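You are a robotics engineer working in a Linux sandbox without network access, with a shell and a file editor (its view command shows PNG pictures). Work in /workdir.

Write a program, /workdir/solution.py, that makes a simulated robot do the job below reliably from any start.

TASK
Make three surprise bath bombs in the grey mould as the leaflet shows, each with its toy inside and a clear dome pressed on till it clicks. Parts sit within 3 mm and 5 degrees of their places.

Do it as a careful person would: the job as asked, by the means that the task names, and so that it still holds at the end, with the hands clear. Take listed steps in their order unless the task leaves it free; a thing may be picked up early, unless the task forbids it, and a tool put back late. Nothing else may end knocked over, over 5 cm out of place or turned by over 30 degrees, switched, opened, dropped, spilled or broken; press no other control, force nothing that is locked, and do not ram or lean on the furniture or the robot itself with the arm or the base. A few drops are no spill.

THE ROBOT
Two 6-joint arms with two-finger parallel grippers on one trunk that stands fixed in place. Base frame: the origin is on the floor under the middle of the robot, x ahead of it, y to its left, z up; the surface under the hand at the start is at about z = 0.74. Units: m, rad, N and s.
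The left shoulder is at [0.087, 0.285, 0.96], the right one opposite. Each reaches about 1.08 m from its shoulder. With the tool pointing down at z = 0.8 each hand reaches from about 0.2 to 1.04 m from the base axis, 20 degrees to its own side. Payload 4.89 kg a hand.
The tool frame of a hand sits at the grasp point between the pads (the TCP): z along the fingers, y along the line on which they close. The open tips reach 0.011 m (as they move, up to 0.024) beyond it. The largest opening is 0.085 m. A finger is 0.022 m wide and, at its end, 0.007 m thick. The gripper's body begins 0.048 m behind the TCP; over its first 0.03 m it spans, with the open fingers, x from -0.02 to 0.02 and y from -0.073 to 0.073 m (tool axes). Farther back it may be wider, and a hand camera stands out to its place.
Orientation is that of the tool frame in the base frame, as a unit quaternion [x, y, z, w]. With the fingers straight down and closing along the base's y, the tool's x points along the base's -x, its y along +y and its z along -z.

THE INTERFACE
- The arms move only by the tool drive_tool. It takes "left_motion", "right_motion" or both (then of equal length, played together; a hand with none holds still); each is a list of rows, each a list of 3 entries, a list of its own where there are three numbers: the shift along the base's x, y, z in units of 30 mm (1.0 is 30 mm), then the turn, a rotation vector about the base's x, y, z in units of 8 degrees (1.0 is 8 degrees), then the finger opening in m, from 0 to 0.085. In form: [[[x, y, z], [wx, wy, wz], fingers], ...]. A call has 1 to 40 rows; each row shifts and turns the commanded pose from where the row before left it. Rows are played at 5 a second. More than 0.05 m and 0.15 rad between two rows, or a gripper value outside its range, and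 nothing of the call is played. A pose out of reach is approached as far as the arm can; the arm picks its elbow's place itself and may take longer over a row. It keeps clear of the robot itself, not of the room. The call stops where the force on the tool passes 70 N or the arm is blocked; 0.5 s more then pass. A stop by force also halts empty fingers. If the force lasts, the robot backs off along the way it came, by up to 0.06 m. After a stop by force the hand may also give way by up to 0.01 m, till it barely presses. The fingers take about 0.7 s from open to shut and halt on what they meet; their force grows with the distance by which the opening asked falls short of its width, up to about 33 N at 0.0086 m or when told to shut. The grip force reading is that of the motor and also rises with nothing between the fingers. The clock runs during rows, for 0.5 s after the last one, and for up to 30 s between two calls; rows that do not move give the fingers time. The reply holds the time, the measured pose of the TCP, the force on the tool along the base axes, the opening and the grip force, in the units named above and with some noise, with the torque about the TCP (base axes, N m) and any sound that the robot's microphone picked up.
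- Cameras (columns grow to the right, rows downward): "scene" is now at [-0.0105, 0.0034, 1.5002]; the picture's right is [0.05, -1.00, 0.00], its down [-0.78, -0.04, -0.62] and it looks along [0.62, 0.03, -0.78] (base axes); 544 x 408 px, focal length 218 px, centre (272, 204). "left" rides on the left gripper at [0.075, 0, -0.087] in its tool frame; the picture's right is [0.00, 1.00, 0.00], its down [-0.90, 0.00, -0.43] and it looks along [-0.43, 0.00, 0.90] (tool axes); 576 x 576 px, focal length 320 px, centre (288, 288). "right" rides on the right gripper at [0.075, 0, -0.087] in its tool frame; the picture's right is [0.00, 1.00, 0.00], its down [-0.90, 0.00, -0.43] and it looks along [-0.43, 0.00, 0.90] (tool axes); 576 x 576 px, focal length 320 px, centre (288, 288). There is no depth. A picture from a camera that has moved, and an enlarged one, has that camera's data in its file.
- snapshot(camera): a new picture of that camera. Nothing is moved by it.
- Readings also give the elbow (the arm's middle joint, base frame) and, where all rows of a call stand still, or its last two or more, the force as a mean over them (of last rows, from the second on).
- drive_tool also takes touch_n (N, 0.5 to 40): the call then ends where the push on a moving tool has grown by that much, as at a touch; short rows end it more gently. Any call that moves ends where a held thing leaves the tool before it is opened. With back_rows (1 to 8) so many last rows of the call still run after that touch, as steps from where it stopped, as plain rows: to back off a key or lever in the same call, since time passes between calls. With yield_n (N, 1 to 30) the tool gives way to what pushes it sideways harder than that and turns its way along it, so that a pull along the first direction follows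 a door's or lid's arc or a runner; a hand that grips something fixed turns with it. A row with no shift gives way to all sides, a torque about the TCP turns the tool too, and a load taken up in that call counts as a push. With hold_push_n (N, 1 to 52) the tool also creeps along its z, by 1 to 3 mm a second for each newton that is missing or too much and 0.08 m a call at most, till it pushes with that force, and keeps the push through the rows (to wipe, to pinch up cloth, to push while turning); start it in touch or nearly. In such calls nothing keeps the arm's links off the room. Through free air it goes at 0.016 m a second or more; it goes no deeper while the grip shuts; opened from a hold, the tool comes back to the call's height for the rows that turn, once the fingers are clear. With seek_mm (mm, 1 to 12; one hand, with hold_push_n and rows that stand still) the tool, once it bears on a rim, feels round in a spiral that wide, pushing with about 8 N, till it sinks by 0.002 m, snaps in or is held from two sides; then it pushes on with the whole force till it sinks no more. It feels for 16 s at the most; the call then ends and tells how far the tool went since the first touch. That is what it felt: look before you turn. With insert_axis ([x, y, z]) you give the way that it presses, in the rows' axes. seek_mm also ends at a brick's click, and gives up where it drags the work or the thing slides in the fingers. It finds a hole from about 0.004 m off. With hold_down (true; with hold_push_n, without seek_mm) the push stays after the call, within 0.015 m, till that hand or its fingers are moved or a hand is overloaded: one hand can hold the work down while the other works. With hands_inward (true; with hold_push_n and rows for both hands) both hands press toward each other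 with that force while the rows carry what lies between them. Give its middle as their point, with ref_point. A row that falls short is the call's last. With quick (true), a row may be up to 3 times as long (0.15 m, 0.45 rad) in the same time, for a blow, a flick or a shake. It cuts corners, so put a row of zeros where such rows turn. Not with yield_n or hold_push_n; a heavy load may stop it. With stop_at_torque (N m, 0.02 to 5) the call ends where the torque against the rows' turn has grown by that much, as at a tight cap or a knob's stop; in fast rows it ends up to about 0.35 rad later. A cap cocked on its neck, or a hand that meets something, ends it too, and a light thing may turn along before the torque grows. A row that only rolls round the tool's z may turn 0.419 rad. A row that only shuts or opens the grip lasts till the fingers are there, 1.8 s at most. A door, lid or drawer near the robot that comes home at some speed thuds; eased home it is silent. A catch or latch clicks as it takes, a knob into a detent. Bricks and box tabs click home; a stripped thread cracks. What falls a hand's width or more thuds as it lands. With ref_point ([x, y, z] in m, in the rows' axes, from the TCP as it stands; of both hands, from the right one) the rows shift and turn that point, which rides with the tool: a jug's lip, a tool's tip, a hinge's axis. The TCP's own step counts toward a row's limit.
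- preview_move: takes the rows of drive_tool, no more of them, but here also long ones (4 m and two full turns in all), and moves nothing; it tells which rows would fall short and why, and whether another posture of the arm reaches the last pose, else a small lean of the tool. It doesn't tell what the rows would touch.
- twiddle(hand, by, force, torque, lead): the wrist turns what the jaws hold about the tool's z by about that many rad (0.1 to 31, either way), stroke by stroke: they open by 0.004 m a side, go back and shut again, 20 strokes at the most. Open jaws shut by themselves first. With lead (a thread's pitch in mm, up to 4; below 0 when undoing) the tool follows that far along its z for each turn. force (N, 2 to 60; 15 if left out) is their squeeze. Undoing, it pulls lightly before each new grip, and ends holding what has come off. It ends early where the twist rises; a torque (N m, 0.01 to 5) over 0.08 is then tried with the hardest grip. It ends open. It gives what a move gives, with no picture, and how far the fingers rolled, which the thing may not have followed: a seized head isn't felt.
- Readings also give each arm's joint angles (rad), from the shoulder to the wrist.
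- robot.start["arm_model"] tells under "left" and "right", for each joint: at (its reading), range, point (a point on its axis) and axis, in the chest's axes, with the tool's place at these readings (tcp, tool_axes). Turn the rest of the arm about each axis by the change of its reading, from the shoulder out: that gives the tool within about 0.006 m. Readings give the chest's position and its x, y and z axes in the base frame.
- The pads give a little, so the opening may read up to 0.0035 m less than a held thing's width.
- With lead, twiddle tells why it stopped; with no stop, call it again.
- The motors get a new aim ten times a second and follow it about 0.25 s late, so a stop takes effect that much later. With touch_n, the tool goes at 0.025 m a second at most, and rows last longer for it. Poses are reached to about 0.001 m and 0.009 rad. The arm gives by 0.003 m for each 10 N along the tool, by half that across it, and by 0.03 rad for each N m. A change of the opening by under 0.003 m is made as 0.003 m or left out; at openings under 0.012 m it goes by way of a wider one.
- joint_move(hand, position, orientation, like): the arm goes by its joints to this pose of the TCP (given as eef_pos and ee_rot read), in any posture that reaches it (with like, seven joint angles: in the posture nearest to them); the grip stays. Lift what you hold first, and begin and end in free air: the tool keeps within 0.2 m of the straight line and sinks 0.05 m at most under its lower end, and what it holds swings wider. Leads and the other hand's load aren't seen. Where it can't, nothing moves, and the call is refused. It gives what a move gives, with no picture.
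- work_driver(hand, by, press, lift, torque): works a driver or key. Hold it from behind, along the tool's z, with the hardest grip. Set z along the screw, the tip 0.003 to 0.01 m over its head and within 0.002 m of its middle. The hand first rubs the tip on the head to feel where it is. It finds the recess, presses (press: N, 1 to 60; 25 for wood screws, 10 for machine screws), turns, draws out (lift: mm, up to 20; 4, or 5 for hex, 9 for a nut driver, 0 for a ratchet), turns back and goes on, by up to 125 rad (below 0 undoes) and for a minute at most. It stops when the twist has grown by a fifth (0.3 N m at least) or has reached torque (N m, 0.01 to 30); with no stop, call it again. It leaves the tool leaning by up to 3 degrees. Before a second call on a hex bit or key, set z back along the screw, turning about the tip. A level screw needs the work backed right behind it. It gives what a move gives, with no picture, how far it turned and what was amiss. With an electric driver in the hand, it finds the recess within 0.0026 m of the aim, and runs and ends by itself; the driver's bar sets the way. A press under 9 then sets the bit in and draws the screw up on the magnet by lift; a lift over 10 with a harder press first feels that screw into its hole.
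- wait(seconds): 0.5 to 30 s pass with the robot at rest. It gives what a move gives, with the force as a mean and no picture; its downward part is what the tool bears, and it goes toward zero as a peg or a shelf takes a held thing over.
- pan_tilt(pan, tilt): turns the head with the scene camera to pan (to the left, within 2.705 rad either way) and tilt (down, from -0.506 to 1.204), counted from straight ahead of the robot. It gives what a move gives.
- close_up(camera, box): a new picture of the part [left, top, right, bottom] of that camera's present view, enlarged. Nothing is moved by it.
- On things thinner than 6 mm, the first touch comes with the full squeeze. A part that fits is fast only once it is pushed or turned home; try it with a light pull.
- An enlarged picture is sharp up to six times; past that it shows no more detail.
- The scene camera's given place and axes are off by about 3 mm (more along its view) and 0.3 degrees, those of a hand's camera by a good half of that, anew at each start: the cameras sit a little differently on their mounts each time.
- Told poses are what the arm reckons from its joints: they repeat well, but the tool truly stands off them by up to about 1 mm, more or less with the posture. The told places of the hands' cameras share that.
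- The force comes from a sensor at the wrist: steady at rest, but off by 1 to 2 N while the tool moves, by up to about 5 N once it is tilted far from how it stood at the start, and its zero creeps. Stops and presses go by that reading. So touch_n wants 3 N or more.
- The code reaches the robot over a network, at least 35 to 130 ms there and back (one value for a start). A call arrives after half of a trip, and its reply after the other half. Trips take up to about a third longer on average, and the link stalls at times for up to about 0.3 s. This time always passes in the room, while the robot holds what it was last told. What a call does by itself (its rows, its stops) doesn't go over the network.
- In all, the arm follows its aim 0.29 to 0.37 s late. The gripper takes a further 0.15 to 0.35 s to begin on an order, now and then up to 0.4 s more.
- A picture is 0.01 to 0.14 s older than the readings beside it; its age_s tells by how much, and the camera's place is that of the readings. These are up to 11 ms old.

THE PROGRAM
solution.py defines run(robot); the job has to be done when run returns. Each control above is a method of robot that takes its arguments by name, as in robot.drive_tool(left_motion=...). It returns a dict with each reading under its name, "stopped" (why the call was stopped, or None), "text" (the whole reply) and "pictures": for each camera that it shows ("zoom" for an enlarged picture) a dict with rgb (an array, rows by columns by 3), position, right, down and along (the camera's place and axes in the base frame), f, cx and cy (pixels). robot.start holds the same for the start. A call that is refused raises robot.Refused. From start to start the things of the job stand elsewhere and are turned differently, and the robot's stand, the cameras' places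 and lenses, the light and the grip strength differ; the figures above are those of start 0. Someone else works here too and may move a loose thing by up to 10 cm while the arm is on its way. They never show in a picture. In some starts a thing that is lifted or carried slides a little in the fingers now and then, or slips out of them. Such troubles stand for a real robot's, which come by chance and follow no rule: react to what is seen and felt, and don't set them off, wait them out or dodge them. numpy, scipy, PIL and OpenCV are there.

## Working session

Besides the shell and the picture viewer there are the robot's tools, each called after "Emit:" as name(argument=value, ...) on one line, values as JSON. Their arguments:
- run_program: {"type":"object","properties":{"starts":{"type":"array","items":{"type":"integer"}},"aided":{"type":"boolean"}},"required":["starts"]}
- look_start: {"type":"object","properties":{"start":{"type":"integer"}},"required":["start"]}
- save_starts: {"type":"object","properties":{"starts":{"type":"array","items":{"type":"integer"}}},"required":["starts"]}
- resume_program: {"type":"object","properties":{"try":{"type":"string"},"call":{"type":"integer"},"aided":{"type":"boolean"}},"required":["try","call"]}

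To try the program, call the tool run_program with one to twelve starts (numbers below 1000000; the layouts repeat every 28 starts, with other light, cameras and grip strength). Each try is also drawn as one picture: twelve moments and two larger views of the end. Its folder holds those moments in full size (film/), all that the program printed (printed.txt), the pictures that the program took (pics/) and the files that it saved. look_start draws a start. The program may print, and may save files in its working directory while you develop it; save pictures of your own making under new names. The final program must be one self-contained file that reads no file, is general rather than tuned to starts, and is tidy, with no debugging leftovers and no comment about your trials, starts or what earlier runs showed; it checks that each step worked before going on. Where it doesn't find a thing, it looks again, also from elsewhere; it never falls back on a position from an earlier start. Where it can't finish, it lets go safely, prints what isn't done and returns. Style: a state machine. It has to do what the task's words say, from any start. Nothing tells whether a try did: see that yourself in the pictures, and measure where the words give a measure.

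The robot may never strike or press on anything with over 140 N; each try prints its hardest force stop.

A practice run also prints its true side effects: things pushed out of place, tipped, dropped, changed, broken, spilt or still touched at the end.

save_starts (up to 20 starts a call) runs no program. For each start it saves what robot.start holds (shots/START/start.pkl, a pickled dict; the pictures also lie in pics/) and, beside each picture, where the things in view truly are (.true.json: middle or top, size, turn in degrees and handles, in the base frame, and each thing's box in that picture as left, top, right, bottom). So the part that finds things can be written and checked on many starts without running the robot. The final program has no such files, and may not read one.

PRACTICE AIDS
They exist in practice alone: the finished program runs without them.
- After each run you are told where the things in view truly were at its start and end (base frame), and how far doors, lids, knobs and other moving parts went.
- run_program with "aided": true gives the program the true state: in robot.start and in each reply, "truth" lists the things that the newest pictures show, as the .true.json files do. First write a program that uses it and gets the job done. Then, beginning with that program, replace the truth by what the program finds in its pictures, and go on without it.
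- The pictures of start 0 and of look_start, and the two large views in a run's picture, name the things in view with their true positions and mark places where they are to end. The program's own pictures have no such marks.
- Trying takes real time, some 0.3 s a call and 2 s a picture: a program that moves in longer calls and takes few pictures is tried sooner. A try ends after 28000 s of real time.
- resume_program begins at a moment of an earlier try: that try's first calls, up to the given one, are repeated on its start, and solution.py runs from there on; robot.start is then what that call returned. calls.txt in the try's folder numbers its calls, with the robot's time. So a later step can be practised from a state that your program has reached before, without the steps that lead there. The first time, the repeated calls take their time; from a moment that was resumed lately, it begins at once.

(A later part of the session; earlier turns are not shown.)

```bash
cd /workdir; cat src/3_hand.py
```

```text
# ---------------------------------------------------------------- hands

class Trouble(Exception):
    """A move or a check did not go as it should."""


def pointing_down(yaw):
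    """The tool's rotation with the fingers down; at yaw 0 the camera is on the robot's side."""
    return turn(Z, yaw) @ np.diag([-1.0, 1.0, -1.0])


class Hand:
    """One arm with its gripper and camera."""

    CAMERA = np.array([75.0, 0.0, -87.0])
    OPEN = 85

    def __init__(self, robot, name, side):
        self.robot, self.name, self.side = robot, name, side
        model = robot.start["arm_model"][name]
        self.base = np.array(model["point"][0]) * 1000
        self.elbow_out = abs((np.array(model["tcp"]) * 1000 - self.base) @ model["axis"][1])
        self.camera_offset = np.zeros(3)
        self.asked, self.held, self.clicked = self.OPEN, None, False
        self.read(robot.start)
        self.lens = View(robot.start["pictures"][name], self.pose, None)

    def read(self, reply):
        self.pose = Pose(np.array(reply[self.name + "_eef_pos"]) * 1000,
                         Rotation.from_quat(reply[self.name + "_ee_rot"]).as_matrix())
        self.width = reply[self.name + "_width"] * 1000
        sounds = [line for line in reply["text"].splitlines() if line.startswith("heard")]
        self.clicked |= any("snap" in line or "click" in line for line in sounds)

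    def wrist(self, pose):
        """The arm's bearing and the roll of its last joint at a tool pose."""
        out = (pose.p - 260 * pose.axis - self.base)[:2]
        bearing = np.degrees(np.arctan2(out[1], out[0]) + self.side * np.arcsin(min(1, self.elbow_out / norm(out))))
        ahead = np.cross(pose.axis, turn(Z, bearing) @ Y)
        return bearing, np.degrees(np.arctan2(np.cross(ahead, pose.R[:, 0]) @ pose.axis, -ahead @ pose.R[:, 0]))

    def way(self, start, goal, step=35.0):
        """Poses on the straight way to a goal, rolling the way round that the wrist allows."""
        ends = []
        for pose in (start, goal):
            lean, about = swing(-Z, pose.axis), sum(self.wrist(pose))
            yaw = Pose(R=lean.T @ pose.R @ pointing_down(0)).yaw
            ends.append(np.r_[pose.p, turn_vector(lean), about + wrap(yaw - about)])
        change = ends[1] - ends[0]
        count = int(max(norm(change[:3]) / step, (norm(change[3:6]) + abs(change[6])) / 7.5)) + 1
        return [Pose(v[:3], turn(v[3:6], norm(v[3:6])) @ pointing_down(v[6]))
                for v in np.linspace(*ends, count + 1)[1:]]

    def rows(self, poses):
        return [[list((b.p - a.p) / 30), list(turn_vector(b.R @ a.R.T) / 8), self.asked / 1000]
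                for a, b in zip([self.pose] + poses, poses)]

    def can_reach(self, pose):
        try:
            text = self.robot.preview_move(**{self.name + "_motion": self.rows(self.way(self.pose, pose)[-40:])})["text"]
        except self.robot.Refused:
            return False
        return "fall short" not in text

    def drive(self, poses, **options):
        """Plays the poses and returns the last reply; a lost load is a trouble."""
        rows = self.rows(poses + poses[-1:])
        for i in range(0, len(rows), 40):
            reply = self.robot.drive_tool(**{self.name + "_motion": rows[i:i + 40]}, **options)
            self.read(reply)
            if self.held and self.width < self.asked + 1.5:
                self.held = None
                raise Trouble("it slipped out")
            if reply["stopped"]:
                break
        return reply

    def follow(self, poses, **options):
        """Goes through free air."""
        reply = self.drive(poses, **options)
        if reply["stopped"] or norm(self.pose.p - poses[-1].p) > 6:
            raise Trouble("the hand was held up")

    def go(self, goal, step=35.0, **options):
        self.follow(self.way(self.pose, goal, step), **options)

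    def feel(self, goal, force, step):
        """Goes toward a goal till it touches; returns the reply."""
        return self.drive(self.way(self.pose, goal, step), touch_n=force)

    def fingers(self, opening):
        if opening != self.asked:
            self.asked = opening
            self.drive([self.pose] * 3)

    def cloud(self):
        """Points on the hand and on what it holds, in the tool frame."""
        points = gripper(round(self.width)).cloud
        return np.concatenate([points, self.held.pose(self.held.shape.cloud)]) if self.held else points

    def viewpoint(self, point, yaw, slant, height):
        """The tool pose whose camera is so high over a point and sees it at that slant."""
        R = pointing_down(yaw)
        return Pose(point + height * (Z + R[:, 0] * np.tan(np.radians(slant))) - R @ self.CAMERA, R)

    def snapshot(self):
        picture = self.robot.snapshot(camera=self.name)["pictures"][self.name]
        return View(picture, self.pose, self.width, self.camera_offset)

    def close_up(self, *balls):
        """An enlarged view that holds the given (centre, radius) balls."""
        points = np.concatenate([centre + radius * np.r_[np.eye(3), -np.eye(3)] for centre, radius in balls])
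        pixels = self.lens.project(self.lens.tool(self.pose.local(points)))
        half = np.clip(np.ptp(pixels, axis=0).max() / 2, 24, self.lens.size.min() / 2)
        middle = np.clip((pixels.min(0) + pixels.max(0)) / 2, half, self.lens.size - half)
        box = [float(v) for v in np.clip(np.r_[middle - half, middle + half], 0, np.tile(self.lens.size, 2))]
        picture = self.robot.close_up(camera=self.name, box=box)["pictures"]["zoom"]
        return View(picture, self.pose, self.width, self.camera_offset)


class Hold(namedtuple("Hold", "shape pose width")):
    """A shape between the pads: its pose in the tool frame and its width there."""

    @property
    def squeeze(self):
        """The opening that grips it firmly."""
        return {LOWER: 44, UPPER: 44, DOME: 47}.get(self.shape, 6)


# ---------------------------------------------------------------- the table

class Scene:
    """What is known of the table: where things are, and how much room there is between them."""

    def __init__(self, boards, mould, leaflet_foot):
        self.boards, self.mould, self.back = boards, mould, leaflet_foot
        self.parts, self.seated = [], {}

    def others(self, *left_out):
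        return [part for part in self.parts if part.pose and part not in left_out]

    def place_mould(self, pose):
        self.mould.pose = pose
        for part, in_mould in self.seated.items():
            part.pose = pose @ in_mould

    def ground(self, points):
        return np.min([points[..., 2] - TABLE] + [thing.distance(points) for thing in self.boards + [self.mould]], 0)

    def height(self, x, y):
        """The level of the table, board or mould at a place."""
        return TABLE + 20 - self.ground(np.array([x, y, TABLE + 20])) // 0.5 * 0.5

    def behind(self, points):
        """The distance from the leaning leaflet and the tall things that stand beside it."""
        x, z = points[..., 0] - self.back, points[..., 2] - TABLE
        return np.minimum(0.81 * (0.72 * z - x), np.maximum(17 - x, z - 150))

    def crowding(self, points, *left_out):
        """A cost that grows as the points come near anything; from 20 on they would strike it."""
        low = points[points[:, 2] < TABLE + 90]
        cost = np.clip(8 - self.behind(points).min(), 0, None) * 0.8
        if len(low):
            gap = self.ground(low).min()
            cost += max(0, 2 - gap) + max(0, 0.7 - gap) * 30
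            for part in self.others(*left_out):
                near = low[norm(low - part.centre) < 55]
                gap = part.distance(near).min() if len(near) else np.inf
                cost += max(0, 9 - gap) * 0.5 + max(0, 2.5 - gap) * 4
        return cost

    def rest(self, shape, pose, sight):
        """Moves a measured pose along the line of sight till the shape lies on what is under it."""
        points = pose(shape.cloud)
        gap = self.ground(points).min()
        return pose.moved(sight * gap / -sight[2]) if abs(gap) < 3.5 else pose

    def refresh(self, views, left_out=None, barred=()):
        """Finds anew the loose parts that are not where they were, or were not found yet."""
        chart = Chart(views, TABLE + 18)
        loose = [part for part in self.parts if part not in self.seated and part is not left_out]
        scores = {}
        for part in loose:
            if part.colour in scores:
                continue
            if part.shape is DOME:
                scores[None] = Chart(views, TABLE + 7).rims(27.4)
            else:
                scores[part.colour] = chart.blobs(part.colour, *((7, 16) if part.colour in TOYS else (20, 30)))
        seen = chart.mean_in_ring(chart.seen, 0, 30)
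        for part in loose:
            if part.pose:
                around = norm(chart.CELLS - part.centre[:2]) < 14
                if around.any() and seen[around].min() > 0.97 and scores[part.colour][around].max() < self.least(part):
                    part.pose = None
        for part in loose:
            if not part.pose:
                free = (chart.CELLS[..., 0] < self.back + 30) & (chart.CELLS[..., 0] > self.back - 290)
                for other in self.others():
                    reach = other.shape.radius + (0.6 * part.shape.radius if other.shape is not DOME else 20)
                    free &= norm(chart.CELLS - other.centre[:2]) > reach
                if part.colour in ("white", None):
                    free &= self.mould.distance(np.insert(chart.CELLS, 2, TABLE, -1)) > 8
                for place in barred:
                    free &= norm(chart.CELLS - place[:2]) > 20
                for _, (x, y) in chart.peaks(scores[part.colour] * free, self.least(part), 30, 1):
                    part.pose = Pose((x, y, self.height(x, y)))

    @staticmethod
    def least(part):
        """The score from which a part counts as seen."""
        return 0.68 if part.shape is DOME else 0.55 if part.colour == "white" else 0.4


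# ---------------------------------------------------------------- grips

Grip = namedtuple("Grip", "hold opening put_down")
APPROACH = 55.0


def cheapest(options, further_cost, count=1):
    """The best of (cost, option) pairs, working out the dear further cost only where it matters."""
    best = []
    for cost, option in sorted(options, key=lambda pair: pair[0]):
        if len(best) >= count and cost >= best[count - 1][0]:
            break
        best = sorted(best + [(cost + further_cost(option), option)], key=lambda pair: pair[0])
    return best[:count]


def hold_with_tips_at(shape, R, tips, width):
    """The hold in which the tool has rotation R and its fingertips at a point, in the shape's frame."""
    return Hold(shape, Pose(tips - R[:, 2] * tip_reach(width), R).inverse(), width)


def posture_cost(hand, tool):
    lean, roll = angle_between(tool.axis, -Z), abs(hand.wrist(tool)[1])
    return (lean / 25) ** 2 + roll / 120 + max(0, roll - 150) * 2 + max(0, lean - 62) * 5


def room_cost(scene, tool, hold, opening, *left_out):
    """The cost of crowding for a hand that comes in open and then shuts, or the reverse."""
    wide, shut = gripper(opening).cloud, gripper(round(hold.width)).cloud
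    points = [shut, wide] + [wide[wide[:, 2] > -45] - Z * back for back in (15, 30, 45)]
    return scene.crowding(tool(np.concatenate(points)), *left_out)


def round_grips(shape):
    """Grips across a shell or dome from above, with their costs."""
    width, height, leans = {LOWER: (47.7, 13, (0, 15, 30)), UPPER: (48, 2.5, (0, 12)), DOME: (55, 12, (0, 15, 30))}[shape]
    for spin, lean, (margin, cost) in product(range(0, 360, 15), {s * a for a in leans for s in (1, -1)},
                                              ((14, 0), (8, 1.5))):
        tips = Z * (height + 11 * abs(np.sin(np.radians(lean))))
        hold = hold_with_tips_at(shape, pointing_down(spin) @ turn(Y, lean), tips, width)
        yield cost + abs(lean) / 3, Grip(hold, round(width) + margin, None)


def toy_widths():
    """The tool's yaw in a toy's frame and the toy's width, for each way of gripping it."""
    return (0, 16.2), (180, 16.2), (90, 23.0), (270, 23.0)


def toy_grips(shape):
    """Grips from above that leave the toy's foot free to enter a shell: by its body, else by its head."""
    for (spin, width), (margin, cost) in product(toy_widths(), ((14, 0), (8, 1.5))):
        hold = hold_with_tips_at(shape, pointing_down(spin), Z * 8, width)
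        yield cost + (width > 20), Grip(hold, round(width) + margin, None)
    for spin in range(0, 360, 90):
        yield 25, Grip(hold_with_tips_at(shape, pointing_down(spin), Z * 16.5, 14.0), 28, None)


def turning_grips(scene, toy):
    """Slanted grips that set a toy down again, upright or at least nearer to it."""
    face = np.array(list(product(np.linspace(-1, 1, 9), np.linspace(0, toy.shape.SHOULDER, 7))))
    for (spin, width), slant in product(toy_widths(), range(-165, 181, 15)):
        R = pointing_down(spin) @ turn(Y, slant)
        if angle_between(toy.pose.R @ R[:, 2], -Z) > 62:
            continue
        along = turn(Z, spin) @ X
        points = np.outer(face[:, 0] * (11.5 if width < 20 else 8.5), along) + np.outer(face[:, 1], Z)
        for up, cost in ((Z, 0), (along, 14), (-along, 14)):
            if angle_between(R[:, 2], -up) > 62 or (cost and toy.pose.tilt < 100):
                continue
            floor, best = (toy.shape.cloud @ up).min(), (0.2, None)
            for aside, deep in product(range(-8, 9, 2), range(-6, 7)):
                tips = Z * 6 + R @ (aside, 0, deep)
                corners = tips + np.array(list(product((-11, 11), (-18, -9, 9, 18), (0,)))) @ R.T
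                on_pad = (points - tips) @ R
                share = np.mean((np.abs(on_pad[:, 0]) < 10) & (on_pad[:, 2] < -0.5))
                if share > best[0] and (corners @ up).min() > floor + 2 and scene.ground(toy.pose(corners)).min() > 2:
                    best = (share, tips)
            if best[1] is not None:
                yield 8 + cost + 8 * (1 - best[0]), Grip(hold_with_tips_at(toy.shape, R, best[1], width),
                                                         round(width) + 12, Pose(Z * -floor, swing(up, Z)))


def free_spots(scene, part):
    """Level places with room round them where a part may be set down, with their costs."""
    ring = np.concatenate([circle(r, count=16)[0] for r in (15, 30)])
    for x, y in product(np.arange(-220, -55, 20), np.arange(-180, 181, 20)):
        x, y = scene.back + x, part.centre[1] + y
        spot = np.array([x, y, scene.height(x, y)])
        gaps = scene.ground(spot + ring + Z * 3)
        room = min([60] + [norm(spot[:2] - other.centre[:2]) - other.shape.radius for other in scene.others(part)])
        if np.ptp(gaps) < 1 and spot[2] < TABLE + 9 and abs(y) < 540 and room > part.shape.radius + 16:
            yield norm(spot - part.centre) / 120 + (60 - room) / 15 + (spot[2] < TABLE + 4), spot


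def plan_put_down(scene, hand, part, hold, opening, rest):
    """The best tool poses for setting a held part down, lying as in the pose rest."""
    options = []
    for (cost, spot), yaw in product(sorted(free_spots(scene, part), key=lambda pair: pair[0])[:12], range(0, 360, 30)):
        tool = Pose(spot, turn(Z, yaw)) @ rest @ hold.pose.inverse()
        options.append((cost + posture_cost(hand, tool), tool))
    return cheapest(options, lambda tool: room_cost(scene, tool, hold, opening, part), 3)


def plan_grips(scene, hand, part):
    """The best ways of taking hold of a part, as (cost, grip)."""
    if isinstance(part.shape, Toy):
        grips = list(toy_grips(part.shape)) + list(turning_grips(scene, part))
    else:
        grips = list(round_grips(part.shape))

    def further_cost(grip):
        cost = room_cost(scene, part.pose @ grip.hold.pose.inverse(), grip.hold, grip.opening, part)
        if grip.put_down:
            tool, points = grip.put_down @ grip.hold.pose.inverse(), gripper(grip.opening).cloud
            body_height = tool(points[points[:, 2] < -50])[:, 2].min()
            cost += (angle_between(tool.axis, -Z) / 25) ** 2 + max(0, 12 - body_height) * 3
        return cost

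    return cheapest([(cost + posture_cost(hand, part.pose @ grip.hold.pose.inverse()), grip) for cost, grip in grips],
                    further_cost, 4)


def plan_seating(scene, hand, part, seat, below):
    """The tool pose and the opening for letting the held part go in its seat."""
    hold, options = hand.held, []
    spins = (0,) if isinstance(part.shape, Toy) else range(0, 360, 15)
    for spin, (margin, cost) in product(spins, ((12, 0), (7, 1.5))):
        tool = seat @ Pose(R=turn(Z, spin)) @ hold.pose.inverse()
        options.append((cost + posture_cost(hand, tool), (spin, round(hold.width) + margin, tool)))
    return cheapest(options, lambda o: room_cost(scene, o[2], hold, o[1], part, *below))[0]
```

```bash
cd /workdir; cat src/4_job.py
```

```text
# ---------------------------------------------------------------- the job

Step = namedtuple("Step", "hand part cup below")
Seating = namedtuple("Seating", "level lead force jam")

# For each kind of part: its foot's level over the table when seated, the last way that is felt
# slowly, the force that ends it, and how far short of the seat a touch means that it has caught.
SEATING = {LOWER: Seating(7.5, 8, 4, 3.5), UPPER: Seating(31.5, 7, 5, 2.2), DOME: Seating(11.5, 6, 6, 4.5),
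           **{shape: Seating(19.5, 11, 3, 3.0) for shape in TOYS.values()}}
CLEAR = TABLE + 76
TRIES = 7


class Job:
    """The state machine: each state is a method that returns the next one."""

    def __init__(self, robot):
        self.left, self.right = Hand(robot, "left", 1), Hand(robot, "right", -1)
        self.scene, self.steps, self.step, self.grip = None, [], None, None
        self.failures, self.pressed, self.barred = Counter(), set(), []

    @property
    def hand(self):
        return self.step.hand

    @property
    def part(self):
        return self.step.part

    def run(self):
        state = self.survey
        while state:
            try:
                state = state()
            except (Trouble, self.left.robot.Refused) as trouble:
                print(f"{self.part.name if self.step else 'survey'}: {trouble}")
                self.failures[self.step] += 1
                state = self.recover if self.step and self.failures[self.step] < 2 * TRIES else self.finish

    # ---- moves and looks that the states share

    def travel(self, hand, goal):
        """Goes to a pose by a way that keeps the hand and its load over everything on the table."""
        cloud = hand.cloud()
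        way = [pose(cloud) for pose in [hand.pose] + hand.way(hand.pose, goal)]
        lift = max(0, CLEAR - min(points[:, 2].min() for points in way))
        room = min(self.scene.behind(way[0]).min(), self.scene.behind(way[-1]).min(), 8) - 2
        while lift < 120 and min(self.scene.behind(points + Z * lift).min() for points in way) < room:
            lift += 30
        stops = [hand.pose, goal]
        if lift > 1:
            level = max(hand.pose.p[2], goal.p[2])
            stops[1:1] = [Pose((*pose.p[:2], max(pose.p[2], min(pose.p[2] + lift, level + lift))), pose.R) for pose in stops]
        hand.follow([pose for a, b in zip(stops, stops[1:]) for pose in hand.way(a, b)])

    def park(self, hand):
        rest = Pose((400, hand.side * 480, 1030), pointing_down(0))
        if norm(hand.pose.p - rest.p) > 20:
            self.travel(hand, rest)

    def let_go(self, opening):
        hand = self.hand
        hand.held = None
        hand.fingers(opening)
        hand.go(hand.pose.moved(-APPROACH * hand.pose.axis), 15)

    def screens(self, *left_out):
        """The things that may hide others from a camera."""
        things = [self.scene.mould] + [part for part in self.scene.seated if part.shape is not DOME]
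        return [thing for thing in things if thing not in left_out]

    def search(self):
        """Looks over the table from one place after another till the part turns up."""
        hand, scene = self.hand, self.scene
        hand.fingers(hand.OPEN)
        x, y = np.clip(hand.pose.p[0], scene.back - 200, scene.back - 60), hand.pose.p[1]
        places = [(x, y)] + [(scene.back - back, hand.side * out) for back in (70, 170) for out in (300, 450, 100, -120)]
        for x, y in places:
            self.travel(hand, hand.viewpoint(np.array([x, y, TABLE]), 0, 10, 330))
            scene.refresh([hand.snapshot()], barred=self.barred)
            if self.part.pose:
                return
        self.barred.clear()
        self.failures[self.step] += 2
        raise Trouble("not found")

    def follow_mould(self, view, screens):
        """Measures the mould anew; returns whether it is still about where it was."""
        mould = self.scene.mould
        pose, support = refine(MOULD, mould.pose, [view], (3, 3, 0.2, 0.01, 0.01, 2), (4, 2.5, 1.5, 1, 1), screens)
        if support > 0.6:
            self.scene.place_mould(pose)
        return support > 0.6

    def search_mould(self):
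        hand, scene = self.hand, self.scene
        x, y, _ = scene.mould.centre
        for yaw, aside in ((0, 0), (60, -80), (-60, 80)):
            self.travel(hand, hand.viewpoint(np.array([x, y + aside, TABLE]), yaw, -5, 380))
            view = hand.snapshot()
            chart = Chart([view], TABLE + MOULD.TOP)
            pose = find_mould(chart, chart.CELLS[..., 0] < scene.back)
            if pose:
                scene.place_mould(pose)
                if self.follow_mould(view, self.screens(scene.mould)):
                    return
        raise Trouble("the mould is not to be seen")

    def seat(self):
        """The pose in which the part belongs."""
        place = MOULD.CUPS[self.step.cup] + Z * SEATING[self.part.shape].level
        return self.scene.mould.pose @ Pose(place, turn(Z, TOY_HEADING))

    # ---- states

    def survey(self):
        hands, views = (self.left, self.right), []
        for x, out in ((590, 290), (650, 200), (520, 360)):
            for hand in hands:
                hand.go(Pose((x, hand.side * out, 1090), pointing_down(0)))
                views.append(hand.snapshot())
            chart = Chart(views, TABLE + 9)
            boards = [pose for pose in (find_board(chart, views, hand.side) for hand in hands) if pose]
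            if len(boards) == 2:
                back = find_leaflet_foot(Chart(views, TABLE), max(pose.p[0] for pose in boards) + BOARD.HALF[0])
                mould = find_mould(chart, chart.CELLS[..., 0] < back)
                if mould:
                    self.scene = Scene([Thing("board", BOARD, pose=pose) for pose in boards],
                                       Thing("mould", MOULD, pose=mould), back)
                    self.list_steps()
                    self.scene.refresh(views)
                    return self.calibrate
        raise Trouble("the boards and the mould are not to be seen")

    def list_steps(self):
        lowers = [Thing(f"{row[0]} lower shell", LOWER, row[0]) for row in RECIPE]
        toys = [Thing(row[1], TOYS[row[1]], row[1]) for row in RECIPE]
        uppers = [Thing(f"{row[2]} upper shell", UPPER, row[2]) for row in RECIPE]
        domes = [Thing(f"dome for the {row[0]} cup", DOME) for row in RECIPE]
        layers = (lowers, toys, uppers, domes)
        self.scene.parts = lowers + uppers + domes + toys
        self.steps = [Step(hand, layers[level][cup], cup, tuple(layer[cup] for layer in layers[:level]))
                      for level, hand in enumerate((self.left, self.right) * 2) for cup in range(3)]

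    def calibrate(self):
        """Finds each camera's true place from the pads, then looks at its side of the table again."""
        scene = self.scene
        for hand, board in zip((self.right, self.left), scene.boards[::-1]):
            offsets = []
            for opening, yaw in ((70, 0), (50, 0), (66, 40), (54, -40), (60, 80)):
                hand.fingers(opening)
                self.travel(hand, hand.viewpoint(board.centre, yaw, 36, 190))
                picture = hand.robot.snapshot(camera=hand.name)["pictures"][hand.name]
                offset, support = camera_error(View(picture, hand.pose, None), hand.width)
                if support > 0.85:
                    offsets.append(offset)
                if len(offsets) == 2:
                    break
            hand.camera_offset = np.mean(offsets, 0) if offsets else np.zeros(3)
            hand.fingers(hand.OPEN)
            self.travel(hand, hand.viewpoint(board.centre - Y * hand.side * 60, 0, 6, 360))
            view = hand.snapshot()
            board.pose = refine(BOARD, board.pose, [view], (5, 5, 0.01, 0.01, 0.01, 3), (6, 4, 2, 2)).pose
            scene.place_mould(refine(MOULD, scene.mould.pose, [view], (5, 5, 0.01, 0.01, 0.01, 3), (7, 4, 2, 2)).pose)
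            scene.refresh([view])
            if hand is self.right:
                self.park(hand)
        return self.next_step

    def next_step(self):
        seated = self.scene.seated
        for step in self.steps:
            done = step.part in (self.pressed if step.part.shape is DOME else seated)
            if not done and self.failures[step] < TRIES and all(part in seated for part in step.below):
                if step != self.step:
                    self.barred.clear()
                self.step = step
                self.park(self.left if step.hand is self.right else self.right)
                return self.press if step.part in seated else self.locate
        return self.finish

    def locate(self):
        """Measures the part in close-ups from two sides."""
        hand, part, scene = self.hand, self.part, self.scene
        searched = not part.pose
        if searched:
            self.search()
        hand.fingers(hand.OPEN)
        near, views = part.centre, []
        in_mould = scene.mould.distance(near) < 25
        for yaw in sorted((-40, 40), key=lambda a: abs(a - sum(hand.wrist(hand.pose)))):
            self.travel(hand, hand.viewpoint(near, yaw, 22 if in_mould and part.colour in TOYS else 36, TABLE + 192 - near[2]))
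            views.append(hand.close_up((near, part.shape.radius * 1.25 + 14)))
        measure = measure_toy if part.colour in TOYS else measure_round
        pose, support = measure(part, near, views, self.screens())
        if support < 0.66:
            part.pose = None
            if searched:
                self.barred.append(near)
                raise Trouble("what was seen is not the part")
            return self.locate
        if pose.tilt < 3:
            pose = pose.turned(swing(pose.axis, Z), pose(part.shape.centre))
        part.pose = scene.rest(part.shape, pose, unit(sum(unit(near - view.eye) for view in views)))
        return self.approach

    def approach(self):
        """Chooses a grip, goes to stand over the part and looks whether all is still as it was."""
        hand, part, scene = self.hand, self.part, self.scene
        for _ in range(3):
            grips = [grip for _, grip in plan_grips(scene, hand, part)]
            self.grip = grip = next((g for g in grips if hand.can_reach(part.pose @ g.hold.pose.inverse())), None)
            if not grip:
                raise Trouble("out of reach")
            tool = part.pose @ grip.hold.pose.inverse()
            cost = room_cost(scene, tool, grip.hold, grip.opening, part)
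            self.travel(hand, tool.moved(-APPROACH * tool.axis))
            view = hand.snapshot()
            pose, support = refine(part.shape, part.pose, [view], (2, 2, 0.1, 0.1, 0.1, 0.1), (2.5, 1.5, 1, 1), self.screens())
            if support < 0.55 or norm(pose.p - part.pose.p) > 3:
                part.pose = None
                scene.refresh([view])
                raise Trouble("it has been moved")
            part.pose = pose
            scene.refresh([view], part)
            if room_cost(scene, tool, grip.hold, grip.opening, part) < cost + 4:
                break
        return self.grasp

    def grasp(self):
        hand, part, (hold, opening, put_down) = self.hand, self.part, self.grip
        tool = part.pose @ hold.pose.inverse()
        hand.fingers(opening)
        hand.go(tool.moved(-45 * tool.axis))
        if hand.feel(tool, 5, 4)["stopped"] and norm(hand.pose.p - tool.p) > 2.5:
            raise Trouble("a finger met something")
        hand.fingers(hold.squeeze)
        if abs(hand.width - hold.width) > 2.6:
            raise Trouble("the grip missed")
        in_hand = hand.pose.inverse() @ part.pose
        hand.held = hold._replace(pose=hold.pose.moved((in_hand.p - hold.pose.p) * (1, 0, 1)))
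        hand.go(hand.pose.moved(Z * 25), 6)
        return self.put_down if put_down else self.aim

    def put_down(self):
        """Sets the held part down on a free place, from where it is taken afresh."""
        hand, part, hold = self.hand, self.part, self.hand.held
        rest, opening = self.grip.put_down or Pose(), round(hold.width) + 12
        tools = [tool for _, tool in plan_put_down(self.scene, hand, part, hold, opening, rest)]
        tool = next((t for t in tools if hand.can_reach(t)), None)
        if not tool:
            raise Trouble("no place to set it down")
        self.travel(hand, tool.moved(Z * 30))
        hand.feel(tool.moved(Z * 4), 4, 4)
        hand.feel(tool.moved(-Z * 2), 3, 0.7)
        part.pose = hand.pose @ hold.pose
        self.let_go(opening)
        self.failures[self.step] += 0.5
        return self.next_step

    def aim(self):
        """Carries the part to its cup and measures both, the one in the hand and the one below."""
        hand, part, scene, below = self.hand, self.part, self.scene, self.step.below
        for _ in range(3):
            _, (spin, opening, tool) = plan_seating(scene, hand, part, self.seat(), below)
            hover = tool.moved(-30 * unit(tool.R[:, 0] * (1, 1, 0)))
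            self.travel(hand, hover.moved(Z * (CLEAR + 1 - hover(hand.cloud())[:, 2].min())))
            part.pose = hand.pose @ hand.held.pose
            load = [part] if part.shape is not DOME else []
            if self.follow_mould(hand.snapshot(), self.screens(scene.mould) + load):
                break
            self.search_mould()
        seat = self.seat()
        view = hand.close_up((part.centre, part.shape.radius + 9), (seat(Z * 8), 30))
        self.measure_load(view)
        if below:
            base = below[-1] if part.shape is DOME else below[0]
            pose, support = refine(base.shape, base.pose, [view], (2, 2, 0.1, 0.1, 0.1, 0.1),
                                   screens=self.screens(base) + load)
            if support < 0.5 or colour_share(base, pose, [view], self.screens(base) + load) < 0.3:
                del scene.seated[base]
                raise Trouble(f"the {base.name} is not in its place")
            seat = seat.moved((pose.p - seat.p) * (1, 1, 0))
        tool = seat @ Pose(R=turn(Z, spin)) @ hand.held.pose.inverse()
        return lambda: self.set_in(tool, opening)

    def measure_load(self, view):
        """Corrects where the part sits between the pads."""
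        hand, shape = self.hand, self.part.shape
        expected, best = hand.pose @ hand.held.pose, Fit(None, 0.0)
        for sink, tip in product((0, 5, 10), (0, 20, -20)):
            start = expected.turned(turn(hand.pose.R[:, 1], tip), hand.pose(Z * 15)).moved(sink * hand.pose.axis)
            fit = refine(shape, slide_onto(shape, start, [view], 6), [view], (4, 2, 4, 4, 12, 5), frame=hand.pose.R)
            if fit.support > best.support + 0.02:
                best = fit
            if best.support > 0.85:
                break
        if best.support < 0.55:
            raise Trouble("it cannot be made out in the hand")
        if abs((best.pose.p - expected.p) @ hand.pose.axis) < 2.2 and angle_between(best.pose.axis, expected.axis) < 6:
            best = refine(shape, best.pose, [view], (2, 1, 0.25, 1, 1.5, 2), (1, 0.6, 0.6), frame=hand.pose.R, anchor=expected)
        elif angle_between(best.pose.axis, expected.axis) > 25:
            raise Trouble("it has tipped in the hand")
        self.part.pose = best.pose
        hand.held = hand.held._replace(pose=hand.pose.inverse() @ best.pose)

    def set_in(self, tool, opening):
        """Lowers the part into its seat by feel, a little to one side where it catches."""
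        hand, part = self.hand, self.part
        seating, beyond = SEATING[part.shape], 1.5
        if part.colour in TOYS:
            lip = self.step.below[0].pose.p[2] + LOWER.height
            tool, beyond = tool.moved(Z * max(0, lip + 1 - tool(hand.cloud())[:-len(part.shape.cloud), 2].min())), 0
        hand.go(Pose((*tool.p[:2], hand.pose.p[2]), tool.R))
        for nudge in ((0, 0), (1, 0), (-1, 0), (0, 1), (0, -1), (2, 0), (-2, 0)):
            goal = tool.moved(tool.R[:, :2] @ nudge * (0.9 if part.colour in TOYS else 1.8))
            if not hand.feel(goal.moved(Z * seating.lead), 6, 4)["stopped"]:
                hand.feel(goal.moved(-Z * beyond), seating.force, 0.7)
            if hand.pose.p[2] - goal.p[2] < seating.jam:
                part.pose = hand.pose @ hand.held.pose
                self.let_go(opening)
                return self.check
            hand.go(hand.pose.moved(Z * 4))
        raise Trouble("it does not go in")

    def check(self):
        """Looks whether the part sits as it should; one that does not is taken again."""
        hand, part, scene, seat = self.hand, self.part, self.scene, self.seat()
        centre, is_toy = seat(part.shape.centre), part.colour in TOYS
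        hand.fingers(hand.OPEN)
        self.travel(hand, hand.viewpoint(centre, sum(hand.wrist(hand.pose)), 14 if is_toy else 34, TABLE + 195 - centre[2]))
        view, screens = hand.close_up((centre, part.shape.radius + 14)), self.screens()
        starts = [seat.turned(turn(Z, yaw), centre) for yaw in ((0, 12, -12) if is_toy else (0,))]
        pose, support = max((refine(part.shape, start, [view], (2, 2, 1, 4, 4, 8), screens=screens) for start in starts),
                            key=lambda fit: fit.support)
        off, askew = pose(part.shape.centre) - centre, abs(wrap(pose.yaw - seat.yaw)) * is_toy
        if support < 0.55 or norm(off[:2]) > 2.2 or abs(off[2]) > 2.8 or pose.tilt > 4 or askew > 4:
            part.pose = pose
            raise Trouble("it does not sit right")
        part.pose = seat.moved(off * (1, 1, 0))
        scene.seated[part] = scene.mould.pose.inverse() @ part.pose
        return self.next_step

    def press(self):
        """Pushes on the dome's top with shut fingers till it clicks."""
        hand, part = self.hand, self.part
        hand.fingers(0)
        top = Pose(part.pose.p + Z * (DOME.height + tip_reach(0)), pointing_down(sum(hand.wrist(hand.pose))))
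        self.travel(hand, top.moved(Z * 16))
        hand.clicked = False
        for force in (24, 32, 40):
            hand.go(top.moved(Z * 4))
            hand.feel(top.moved(-Z * 18), force, 0.8)
            hand.drive([top.moved(Z * 16)])
            if hand.clicked:
                self.pressed.add(part)
                return self.next_step
        del self.scene.seated[part]
        raise Trouble("no click")

    def recover(self):
        """Gets the hand free and empty again after a trouble."""
        hand, part = self.hand, self.part
        if hand.held and self.failures[self.step] <= TRIES + 2:
            hand.go(hand.pose.moved(Z * 25), 6)
            return self.put_down
        if hand.asked < 50 or hand.held:
            self.let_go(min(hand.OPEN, round(hand.width) + 12))
        else:
            hand.go(hand.pose.moved(-APPROACH * hand.pose.axis), 15)
        if part not in self.scene.seated:
            part.pose = None
        return self.next_step

    def finish(self):
        for hand in (self.left, self.right):
            try:
                if hand.held:
                    hand.feel(hand.pose.moved(-Z * 150), 4, 4)
                    self.let_go(hand.OPEN)
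                if self.scene:
                    self.park(hand)
            except (Trouble, hand.robot.Refused) as trouble:
                print(f"{hand.name} hand: {trouble}")
        seated = self.scene.seated if self.scene else {}
        missing = [step.part.name for step in self.steps
                   if step.part not in (self.pressed if step.part.shape is DOME else seated)]
        if self.steps and not missing:
            print("All three bath bombs are made.")
        else:
            print("Not done:", ", ".join(missing) or "everything")


def run(robot):
    Job(robot).run()
```

```bash
cd /workdir; cat runs/012_start7/log.txt | cut -c1-220; ls runs/012_start7
```

```text
   0 #0 SURVEY  
   4 #4    fit f001 Board [669.5 237.5 740. ] t0.0 y0.1 s0.95 
   4 #4    fit f002 Board [ 652.7 -352.7  740. ] t0.0 y-1.8 s0.99 
   4 #4 CALIBRATE  
  26 #13    fit f003 Board [ 654.3 -353.2  740. ] t0.0 y-1.8 s0.68 
  26 #13    fit f004 Mould [671.9 -52.2 740. ] t0.0 y81.1 s0.68 err [-1.1  0.8 -0.2] true t0 y82.0
  43 #23    fit f005 Board [669.3 235.9 740. ] t0.0 y0.0 s0.94 
  43 #23    fit f006 Mould [672.  -50.6 740. ] t0.0 y81.2 s0.73 err [-1.   2.4 -0.2] true t0 y82.0
  43 #23    offsets [-0.2 -2.7  0.4] [ 0.3 -0.7  0.1] back 786.0 [('pink low', array([575., 155., 748.])), ('blue low', array([624., 327., 748.])), ('green lo', array([598., 237., 748.])), ('white up', array([680., 223.,
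  43 #23 LOCATE pink lower shell w 85.2
  51 #27    fit f007 Round [575.8 150.4 747.6] t0.2 y0.5 s0.93 err [-0.3  0.4  0.3] true t0 y-103.0
  51 #27 APPROACH pink lower shell w 85.2
  53 #30    fit f008 Round [575.5 150.4 747.5] t0.0 y0.5 s0.90 err [-0.5  0.4  0.3] true t0 y-103.0
  53 #30 GRASP pink lower shell w 85.2
  53 #30    tool [575.5 150.4 781.8] lean 0 roll -0 open 62 width 48 room 0.0 
  66 #35 AIM pink lower shell w 47.9
  70 #37    fit f009 Mould [671.6 -51.5 740.4] t0.0 y81.5 s0.80 err [-1.4  1.5  0.1] true t0 y82.0
  70 #38    fit f010 Round [ 677.2 -147.5  817.1] t0.6 y-23.4 s0.89 err [-0.8  0.6 -0.1] true t1 y-128.0
  70 #38    fit f011 Round [ 677.6 -147.8  816.6] t0.9 y-23.6 s0.90 err [-0.5  0.4 -0.6] true t1 y-128.0
  70 #38 SET_IN pink lower shell w 47.9
  70 #38    goal [ 654.1 -130.1  781.7] lean 0.7 held [ 0.1  0.  33.9] planned [ 0.   0.  34.3]
  75 #40    drive [ 654.3 -129.8  789.4] F [0.2, 0.1, 0.4] w 47.9  
  79 #41    drive [ 653.9 -129.9  781.3] F [0.0, 0.2, 2.9] w 47.9  
  83 #43 CHECK pink lower shell w 60.0
  86 #46    fit f012 Round [ 654.  -128.2  747.5] t0.3 y51.9 s0.91 err [-1.   0.7  0.2] true t0 y-127.0
  86 #46 LOCATE blue lower shell w 84.8
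  93 #50    fit f013 Round [625.1 320.4 747.3] t0.3 y-0.3 s0.93 err [0.1 0.3 0.1] true t0 y-90.0
  93 #50 APPROACH blue lower shell w 84.8
  95 #53    fit f014 Round [624.8 320.1 747.5] t0.0 y-0.3 s0.90 err [-0.2  0.1  0.2] true t0 y-90.0
  95 #53 GRASP blue lower shell w 84.8
  95 #53    tool [624.8 320.1 781.8] lean 0 roll -4 open 62 width 48 room 0.0 
 108 #58 AIM blue lower shell w 47.9
 112 #60    fit f015 Mould [671.8 -51.7 740.6] t0.0 y81.5 s0.79 err [-1.2  1.3  0.4] true t0 y82.0
 112 #61    fit f016 Round [693.6 -62.5 817.3] t0.2 y-23.7 s0.90 err [-0.4  0.5  0.1] true t1 y-113.0
 112 #61    fit f017 Round [694.  -62.7 816.9] t0.6 y-23.5 s0.90 err [-0.1  0.4 -0.3] true t1 y-113.0
 112 #61 SET_IN blue lower shell w 47.9
 112 #61    goal [665.7 -51.2 781.8] lean 0.6 held [-0.3  0.4 33.7] planned [ 0.   0.  34.3]
 118 #63    drive [665.7 -50.9 790. ] F [0.0, 0.3, 0.4] w 47.9  
 121 #64    drive [665.7 -51.3 781.2] F [0.0, 0.2, 2.8] w 47.9  
 125 #66 CHECK blue lower shell w 60.0
 128 #69    fit f018 Round [665.2 -50.1 747.7] t0.3 y51.5 s0.93 err [-0.8  0.8  0.5] true t0 y-113.0
 128 #69 LOCATE green lower shell w 84.8
 134 #73    fit f019 Round [592.1 232.3 747.1] t0.2 y-1.3 s0.92 err [ 0.   0.3 -0.1] true t0 y167.0
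 134 #73 APPROACH green lower shell w 84.8
 137 #76    fit f020 Round [591.6 232.2 747.5] t0.0 y-1.3 s0.91 err [-0.4  0.2  0.2] true t0 y167.0
 137 #76 GRASP green lower shell w 84.8
 137 #76    tool [591.6 232.2 781.7] lean 0 roll 4 open 62 width 48 room 0.0 
 149 #81 AIM green lower shell w 46.7
 152 #83    fit f021 Mould [671.9 -51.3 740.7] t0.0 y81.7 s0.91 err [-1.1  1.7  0.4] true t0 y82.0
 152 #84    fit f022 Round [705.   17.1 817.3] t0.8 y-23.3 s0.89 err [-1.1  0.9  0. ] true t0 y144.0
 152 #84    fit f023 Round [705.2  16.9 817. ] t0.7 y-23.6 s0.90 err [-0.9  0.8 -0.2] true t0 y144.0
 152 #84 SET_IN green lower shell w 46.7
 152 #84    goal [677.8  28.2 782.4] lean 0.7 held [ 0.2  0.7 34.2] planned [ 0.   0.  34.3]
 158 #86    drive [675.9  28.3 790.1] F [0.3, 0.2, 0.1] w 46.7  
 162 #87    drive [678.2  28.4 781.9] F [0.1, 0.0, 3.2] w 46.7  
 165 #89 CHECK green lower shell w 60.0
 169 #92    fit f024 Round [677.3  29.3 747.7] t0.2 y52.0 s0.92 err [-0.7  1.2  0.5] true t0 y144.0
 173 #93 LOCATE duck w 85.2
 179 #97    fit f025 Toy [ 586.2 -361.4  747. ] t0.5 y133.9 s0.98 err [-0.7 -0.4 -0.5] true t0 y134.0
 179 #97 APPROACH duck w 85.2
 184 #100    fit f026 Toy [ 585.9 -360.9  747.5] t0.0 y133.9 s0.52 err [-1.1  0.1 -0. ] true t0 y134.0
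 184 #100 PRINT duck: it has been moved
 184 #100 RECOVER duck w 85.2
 188 #101 LOCATE duck w 85.2
 188 #101 SEARCH duck w 85.2
 198 #107    fit f027 Toy [ 586.1 -361.2  746.8] t0.4 y133.9 s0.99 err [-0.8 -0.3 -0.7] true t0 y134.0
 198 #107 APPROACH duck w 85.2
 202 #110    fit f028 Toy [ 585.7 -360.9  747.5] t0.0 y133.9 s0.51 err [-1.3  0.1 -0. ] true t0 y134.0
 202 #110 PRINT duck: it has been moved
 202 #110 RECOVER duck w 85.2
 206 #111 LOCATE duck w 85.2
 206 #111 SEARCH duck w 85.2
 216 #117    fit f029 Toy [ 586.4 -361.3  746.8] t0.4 y133.9 s0.99 err [-0.6 -0.3 -0.7] true t0 y134.0
 216 #117 APPROACH duck w 85.2
 220 #120    fit f030 Toy [ 585.6 -360.7  747.5] t0.0 y133.9 s0.46 err [-1.4  0.3 -0. ] true t0 y134.0
 220 #120 PRINT duck: it has been moved
 220 #120 RECOVER duck w 85.2
 224 #121 LOCATE duck w 85.2
 224 #121 SEARCH duck w 85.2
 234 #127    fit f031 Toy [ 586.3 -361.3  747.1] t0.4 y133.9 s0.96 err [-0.7 -0.4 -0.4] true t0 y134.0
 234 #127 APPROACH duck w 85.2
 236 #130    fit f032 Toy [ 585.7 -360.9  747.5] t0.0 y133.9 s0.53 err [-1.3  0.1 -0. ] true t0 y134.0
 236 #130 PRINT duck: it has been moved
 236 #130 RECOVER duck w 85.2
 240 #131 LOCATE duck w 85.2
 240 #131 SEARCH duck w 85.2
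 250 #137    fit f033 Toy [ 586.1 -361.2  746.9] t0.4 y133.9 s0.99 err [-0.8 -0.3 -0.6] true t0 y134.0
 250 #137 APPROACH duck w 85.2
 254 #140    fit f034 Toy [ 585.8 -360.9  747.5] t0.0 y133.9 s0.53 err [-1.2  0.1 -0. ] true t0 y134.0
 254 #140 PRINT duck: it has been moved
 254 #140 RECOVER duck w 85.2
 258 #141 LOCATE duck w 85.2
 258 #141 SEARCH duck w 85.2
 268 #147    fit f035 Toy [ 586.1 -361.2  747.2] t0.5 y133.9 s0.98 err [-0.8 -0.3 -0.3] true t0 y134.0
 268 #147 APPROACH duck w 85.2
 272 #150    fit f036 Toy [ 585.7 -361.   747.5] t0.0 y133.9 s0.55 err [-1.3 -0.  -0. ] true t0 y134.0
 272 #150 GRASP duck w 85.2
 272 #150    tool [ 585.7 -361.   779.7] lean 0 roll -38 open 30 width 16 room 0.0 
 284 #155 AIM duck w 16.0
 288 #157    fit f037 Mould [672.4 -52.9 741. ] t0.0 y81.4 s0.95 err [-0.6  0.1  0.7] true t0 y82.0
 288 #158    fit f038 Toy [ 635.9 -153.1  817.8] t0.4 y50.7 s0.99 err [-1.1  0.   0.3] true t1 y51.0
 288 #158    fit f039 Toy [ 635.5 -153.5  817. ] t0.3 y50.9 s0.99 err [-1.5 -0.4 -0.5] true t1 y51.0
 288 #158    fit f040 Round [ 654.3 -129.3  748.4] t0.0 y51.4 s0.98 err [-0.7 -0.3  1.2] true t0 y-127.0
 288 #158 SET_IN duck w 16.0
 288 #158    goal [ 655.3 -129.4  791.8] lean 0.3 held [-0.7 -0.6 31.3] planned [ 0.   0.  32.2]
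 292 #160    drive [ 655.7 -129.8  812.3] F [0.1, 0.3, 0.7] w 16.0  
 296 #161    drive [ 656.2 -130.   801.2] F [-0.2, 0.3, 0.6] w 16.0  
 300 #163 CHECK duck w 28.1
 304 #166    fit f041 Toy [ 653.9 -130.9  760.5] t3.5 y58.3 s0.54 err [-0.9 -3.5  1. ] true t0 y50.0
 304 #166    fit f042 Toy [ 653.6 -131.4  760.7] t2.6 y63.7 s0.49 err [-0.9 -3.7  1.2] true t0 y50.0
 304 #166    fit f043 Toy [ 654.4 -129.3  760.4] t7.7 y40.6 s0.56 err [-0.6 -2.7  0.8] true t0 y50.0
 304 #166 PRINT duck: it does not sit right
 304 #166 RECOVER duck w 85.2
 306 #167 LOCATE duck w 85.2
 306 #167 SEARCH duck w 85.2
 350 #185 PRINT duck: not found
 350 #185 RECOVER duck w 85.2
 353 #186 LOCATE fish w 85.2
 360 #190    fit f044 Toy [ 601.6 -309.   746.4] t0.3 y9.6 s0.97 err [-1.3 -1.  -1.1] true t0 y10.0
 360 #190 APPROACH fish w 85.2
 364 #193    fit f045 Toy [ 601.5 -308.8  747.5] t0.0 y9.6 s0.57 err [-1.5 -0.8 -0. ] true t0 y10.0
 364 #193 GRASP fish w 85.2
 364 #193    tool [ 601.5 -308.8  779.7] lean 0 roll 12 open 30 width 16 room 0.0 
 377 #198 AIM fish w 16.0
 381 #200    fit f046 Mould [671.5 -53.8 741.3] t0.0 y81.5 s0.78 err [-1.5 -0.8  1.1] true t0 y82.0
 381 #201    fit f047 Toy [686.4 -28.4 816.4] t1.0 y51.2 s0.91 err [ 0.3 -0.5 -1.1] true t1 y52.0
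 381 #201    fit f048 Toy [686.  -28.9 817.4] t0.4 y51.4 s0.89 err [-0.1 -1.  -0.1] true t1 y52.0
 381 #201    fit f049 Round [665.3 -52.3 748.8] t0.0 y51.5 s0.99 err [-0.7 -1.3  1.5] true t0 y-113.0
 381 #201 SET_IN fish w 16.0
 381 #201    goal [665.1 -52.2 793.7] lean 0.5 held [-0.3 -0.4 32.9] planned [ 0.   0.  32.2]
 385 #203    drive [665.5 -52.4 811.7] F [0.2, 0.3, 0.2] w 16.0  
 389 #204    drive [665.4 -52.2 802. ] F [0.0, 0.2, 0.6] w 16.0  
 393 #206 CHECK fish w 28.1
 396 #209    fit f050 Toy [664.1 -52.4 760. ] t3.1 y56.0 s0.76 err [-0.3 -1.3  0.5] true t0 y51.0
 396 #209    fit f051 Toy [664.1 -52.9 760.4] t4.5 y64.1 s0.69 err [-0.1 -1.8  0.9] true t0 y51.0
 396 #209    fit f052 Toy [665.8 -52.1 760.7] t3.1 y40.1 s0.57 err [ 0.9 -1.6  1.2] true t0 y51.0
 396 #209 PRINT fish: it does not sit right
 396 #209 RECOVER fish w 85.2
 398 #210 LOCATE fish w 85.2
 398 #210 SEARCH fish w 85.2
 441 #228 PRINT fish: not found
 441 #228 RECOVER fish w 85.2
 444 #229 LOCATE fish w 85.2
 444 #229 SEARCH fish w 85.2
 485 #247 PRINT fish: not found
 485 #247 RECOVER fish w 85.2
 488 #248 LOCATE frog w 85.2
 495 #252    fit f053 Toy [ 560.2 -284.7  747.1] t0.5 y114.2 s0.98 err [-0.7 -0.8 -0.4] true t0 y114.0
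 495 #252 APPROACH frog w 85.2
 500 #255    fit f054 Toy [ 560.1 -284.4  747.5] t0.0 y114.1 s0.68 err [-0.9 -0.4 -0. ] true t0 y114.0
 500 #255 GRASP frog w 85.2
 500 #255    tool [ 560.1 -284.4  779.7] lean 0 roll -66 open 30 width 16 room 0.0 
 514 #260 AIM frog w 16.0
 517 #262    fit f055 Mould [672.5 -52.6 741.3] t0.0 y81.4 s0.92 err [-0.5  0.4  1.1] true t0 y82.0
 517 #263    fit f056 Toy [657.9   2.1 816.5] t1.2 y50.8 s0.96 err [-1.1 -0.7  0. ] true t1 y51.0
 517 #263    fit f057 Toy [657.9   2.2 816.6] t0.9 y50.7 s0.96 err [-1.1 -0.6  0.1] true t1 y51.0
 517 #263    fit f058 Round [678.   28.1 748.8] t0.0 y51.4 s0.96 err [-0.   0.1  1.6] true t0 y144.0
 517 #263 SET_IN frog w 16.0
 517 #263    goal [679.2  28.5 793.4] lean 0.9 held [-1.4 -0.3 32.5] planned [ 0.   0.  32.2]
 521 #265    drive [679.3  28.9 812.8] F [0.0, -0.1, 0.1] w 16.0  
 525 #266    drive [678.9  29.4 801.8] F [0.1, -0.3, 0.5] w 16.0  
 529 #268 CHECK frog w 28.1
 532 #271    fit f059 Toy [680.7  28.5 760.6] t0.6 y53.3 s0.97 err [-0.4  0.4  1.1] true t0 y53.0
 532 #271    fit f060 Toy [679.7  28.5 760.8] t3.4 y65.1 s0.49 err [-1.1 -0.1  1.3] true t0 y53.0
 532 #271    fit f061 Toy [680.8  28.4 760.7] t0.9 y52.5 s0.97 err [-0.4  0.4  1.2] true t0 y53.0
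 532 #271 PRINT frog: it does not sit right
 532 #271 RECOVER frog w 85.2
 534 #272 LOCATE frog w 85.2
 534 #272 SEARCH frog w 85.2
 582 #290 PRINT frog: not found
 582 #290 RECOVER frog w 85.2
 587 #291 LOCATE frog w 85.2
 587 #291 SEARCH frog w 85.2
 633 #309 PRINT frog: not found
 633 #309 RECOVER frog w 85.2
 638 #310 FINISH frog w 85.2
 642 #311 PRINT Not done: duck, fish, frog, white upper shell, yellow upper shell, purple upper shell, dome for the pink cup, dome for the blue cup, dome for the green cup
calls.txt
f001_survey.jpg
f002_survey.jpg
f003_calibrate.jpg
f004_calibrate.jpg
f005_calibrate.jpg
f006_calibrate.jpg
f007_locate.jpg
f008_approach.jpg
f009_aim.jpg
f010_aim.jpg
f011_aim.jpg
f012_check.jpg
f013_locate.jpg
f014_approach.jpg
f015_aim.jpg
f016_aim.jpg
f017_aim.jpg
f018_check.jpg
f019_locate.jpg
f020_approach.jpg
f021_aim.jpg
f022_aim.jpg
f023_aim.jpg
f024_check.jpg
f025_locate.jpg
f026_approach.jpg
f027_search.jpg
f028_approach.jpg
f029_search.jpg
f030_approach.jpg
f031_search.jpg
f032_approach.jpg
f033_search.jpg
f034_approach.jpg
f035_search.jpg
f036_approach.jpg
f037_aim.jpg
f038_aim.jpg
f039_aim.jpg
f040_aim.jpg
f041_check.jpg
f042_check.jpg
f043_check.jpg
f044_locate.jpg
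f045_approach.jpg
f046_aim.jpg
f047_aim.jpg
f048_aim.jpg
f049_aim.jpg
f050_check.jpg
f051_check.jpg
f052_check.jpg
f053_locate.jpg
f054_approach.jpg
f055_aim.jpg
f056_aim.jpg
f057_aim.jpg
f058_aim.jpg
f059_check.jpg
f060_check.jpg
f061_check.jpg
film
film.png
log.txt
pics
printed.txt
solution.py
```

```bash
cd /workdir; cat dev/sheet.py; cd runs/012_start7; python3 ../../dev/sheet.py 3 576 f026_approach.jpg f039_aim.jpg f041_check.jpg f050_check.jpg f059_check.jpg f024_check.jpg
```

```text
import sys,pickle,numpy as np,cv2
from PIL import Image, ImageDraw
def load(f):
    if f.endswith('.pkl'): return pickle.load(open(f,'rb'))['pic']['rgb']
    return np.array(Image.open(f).convert('RGB'))
def sheet(ims,cols,size,out='/tmp/a.png',names=None):
    rows=(len(ims)+cols-1)//cols
    W=Image.new('RGB',(cols*size,rows*size))
    for i,a in enumerate(ims):
        im=Image.fromarray(np.ascontiguousarray(a)); s=size/max(im.size)
        im=im.resize((int(im.size[0]*s),int(im.size[1]*s)),Image.LANCZOS)
        if names: ImageDraw.Draw(im).text((3,3),names[i],fill=(255,255,0))
        W.paste(im,((i%cols)*size,(i//cols)*size))
    W.save(out)
if __name__=='__main__':
    fs=sys.argv[3:]
    sheet([load(f) for f in fs],int(sys.argv[1]),int(sys.argv[2]),names=[f.split('/')[-1] for f in fs])
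```

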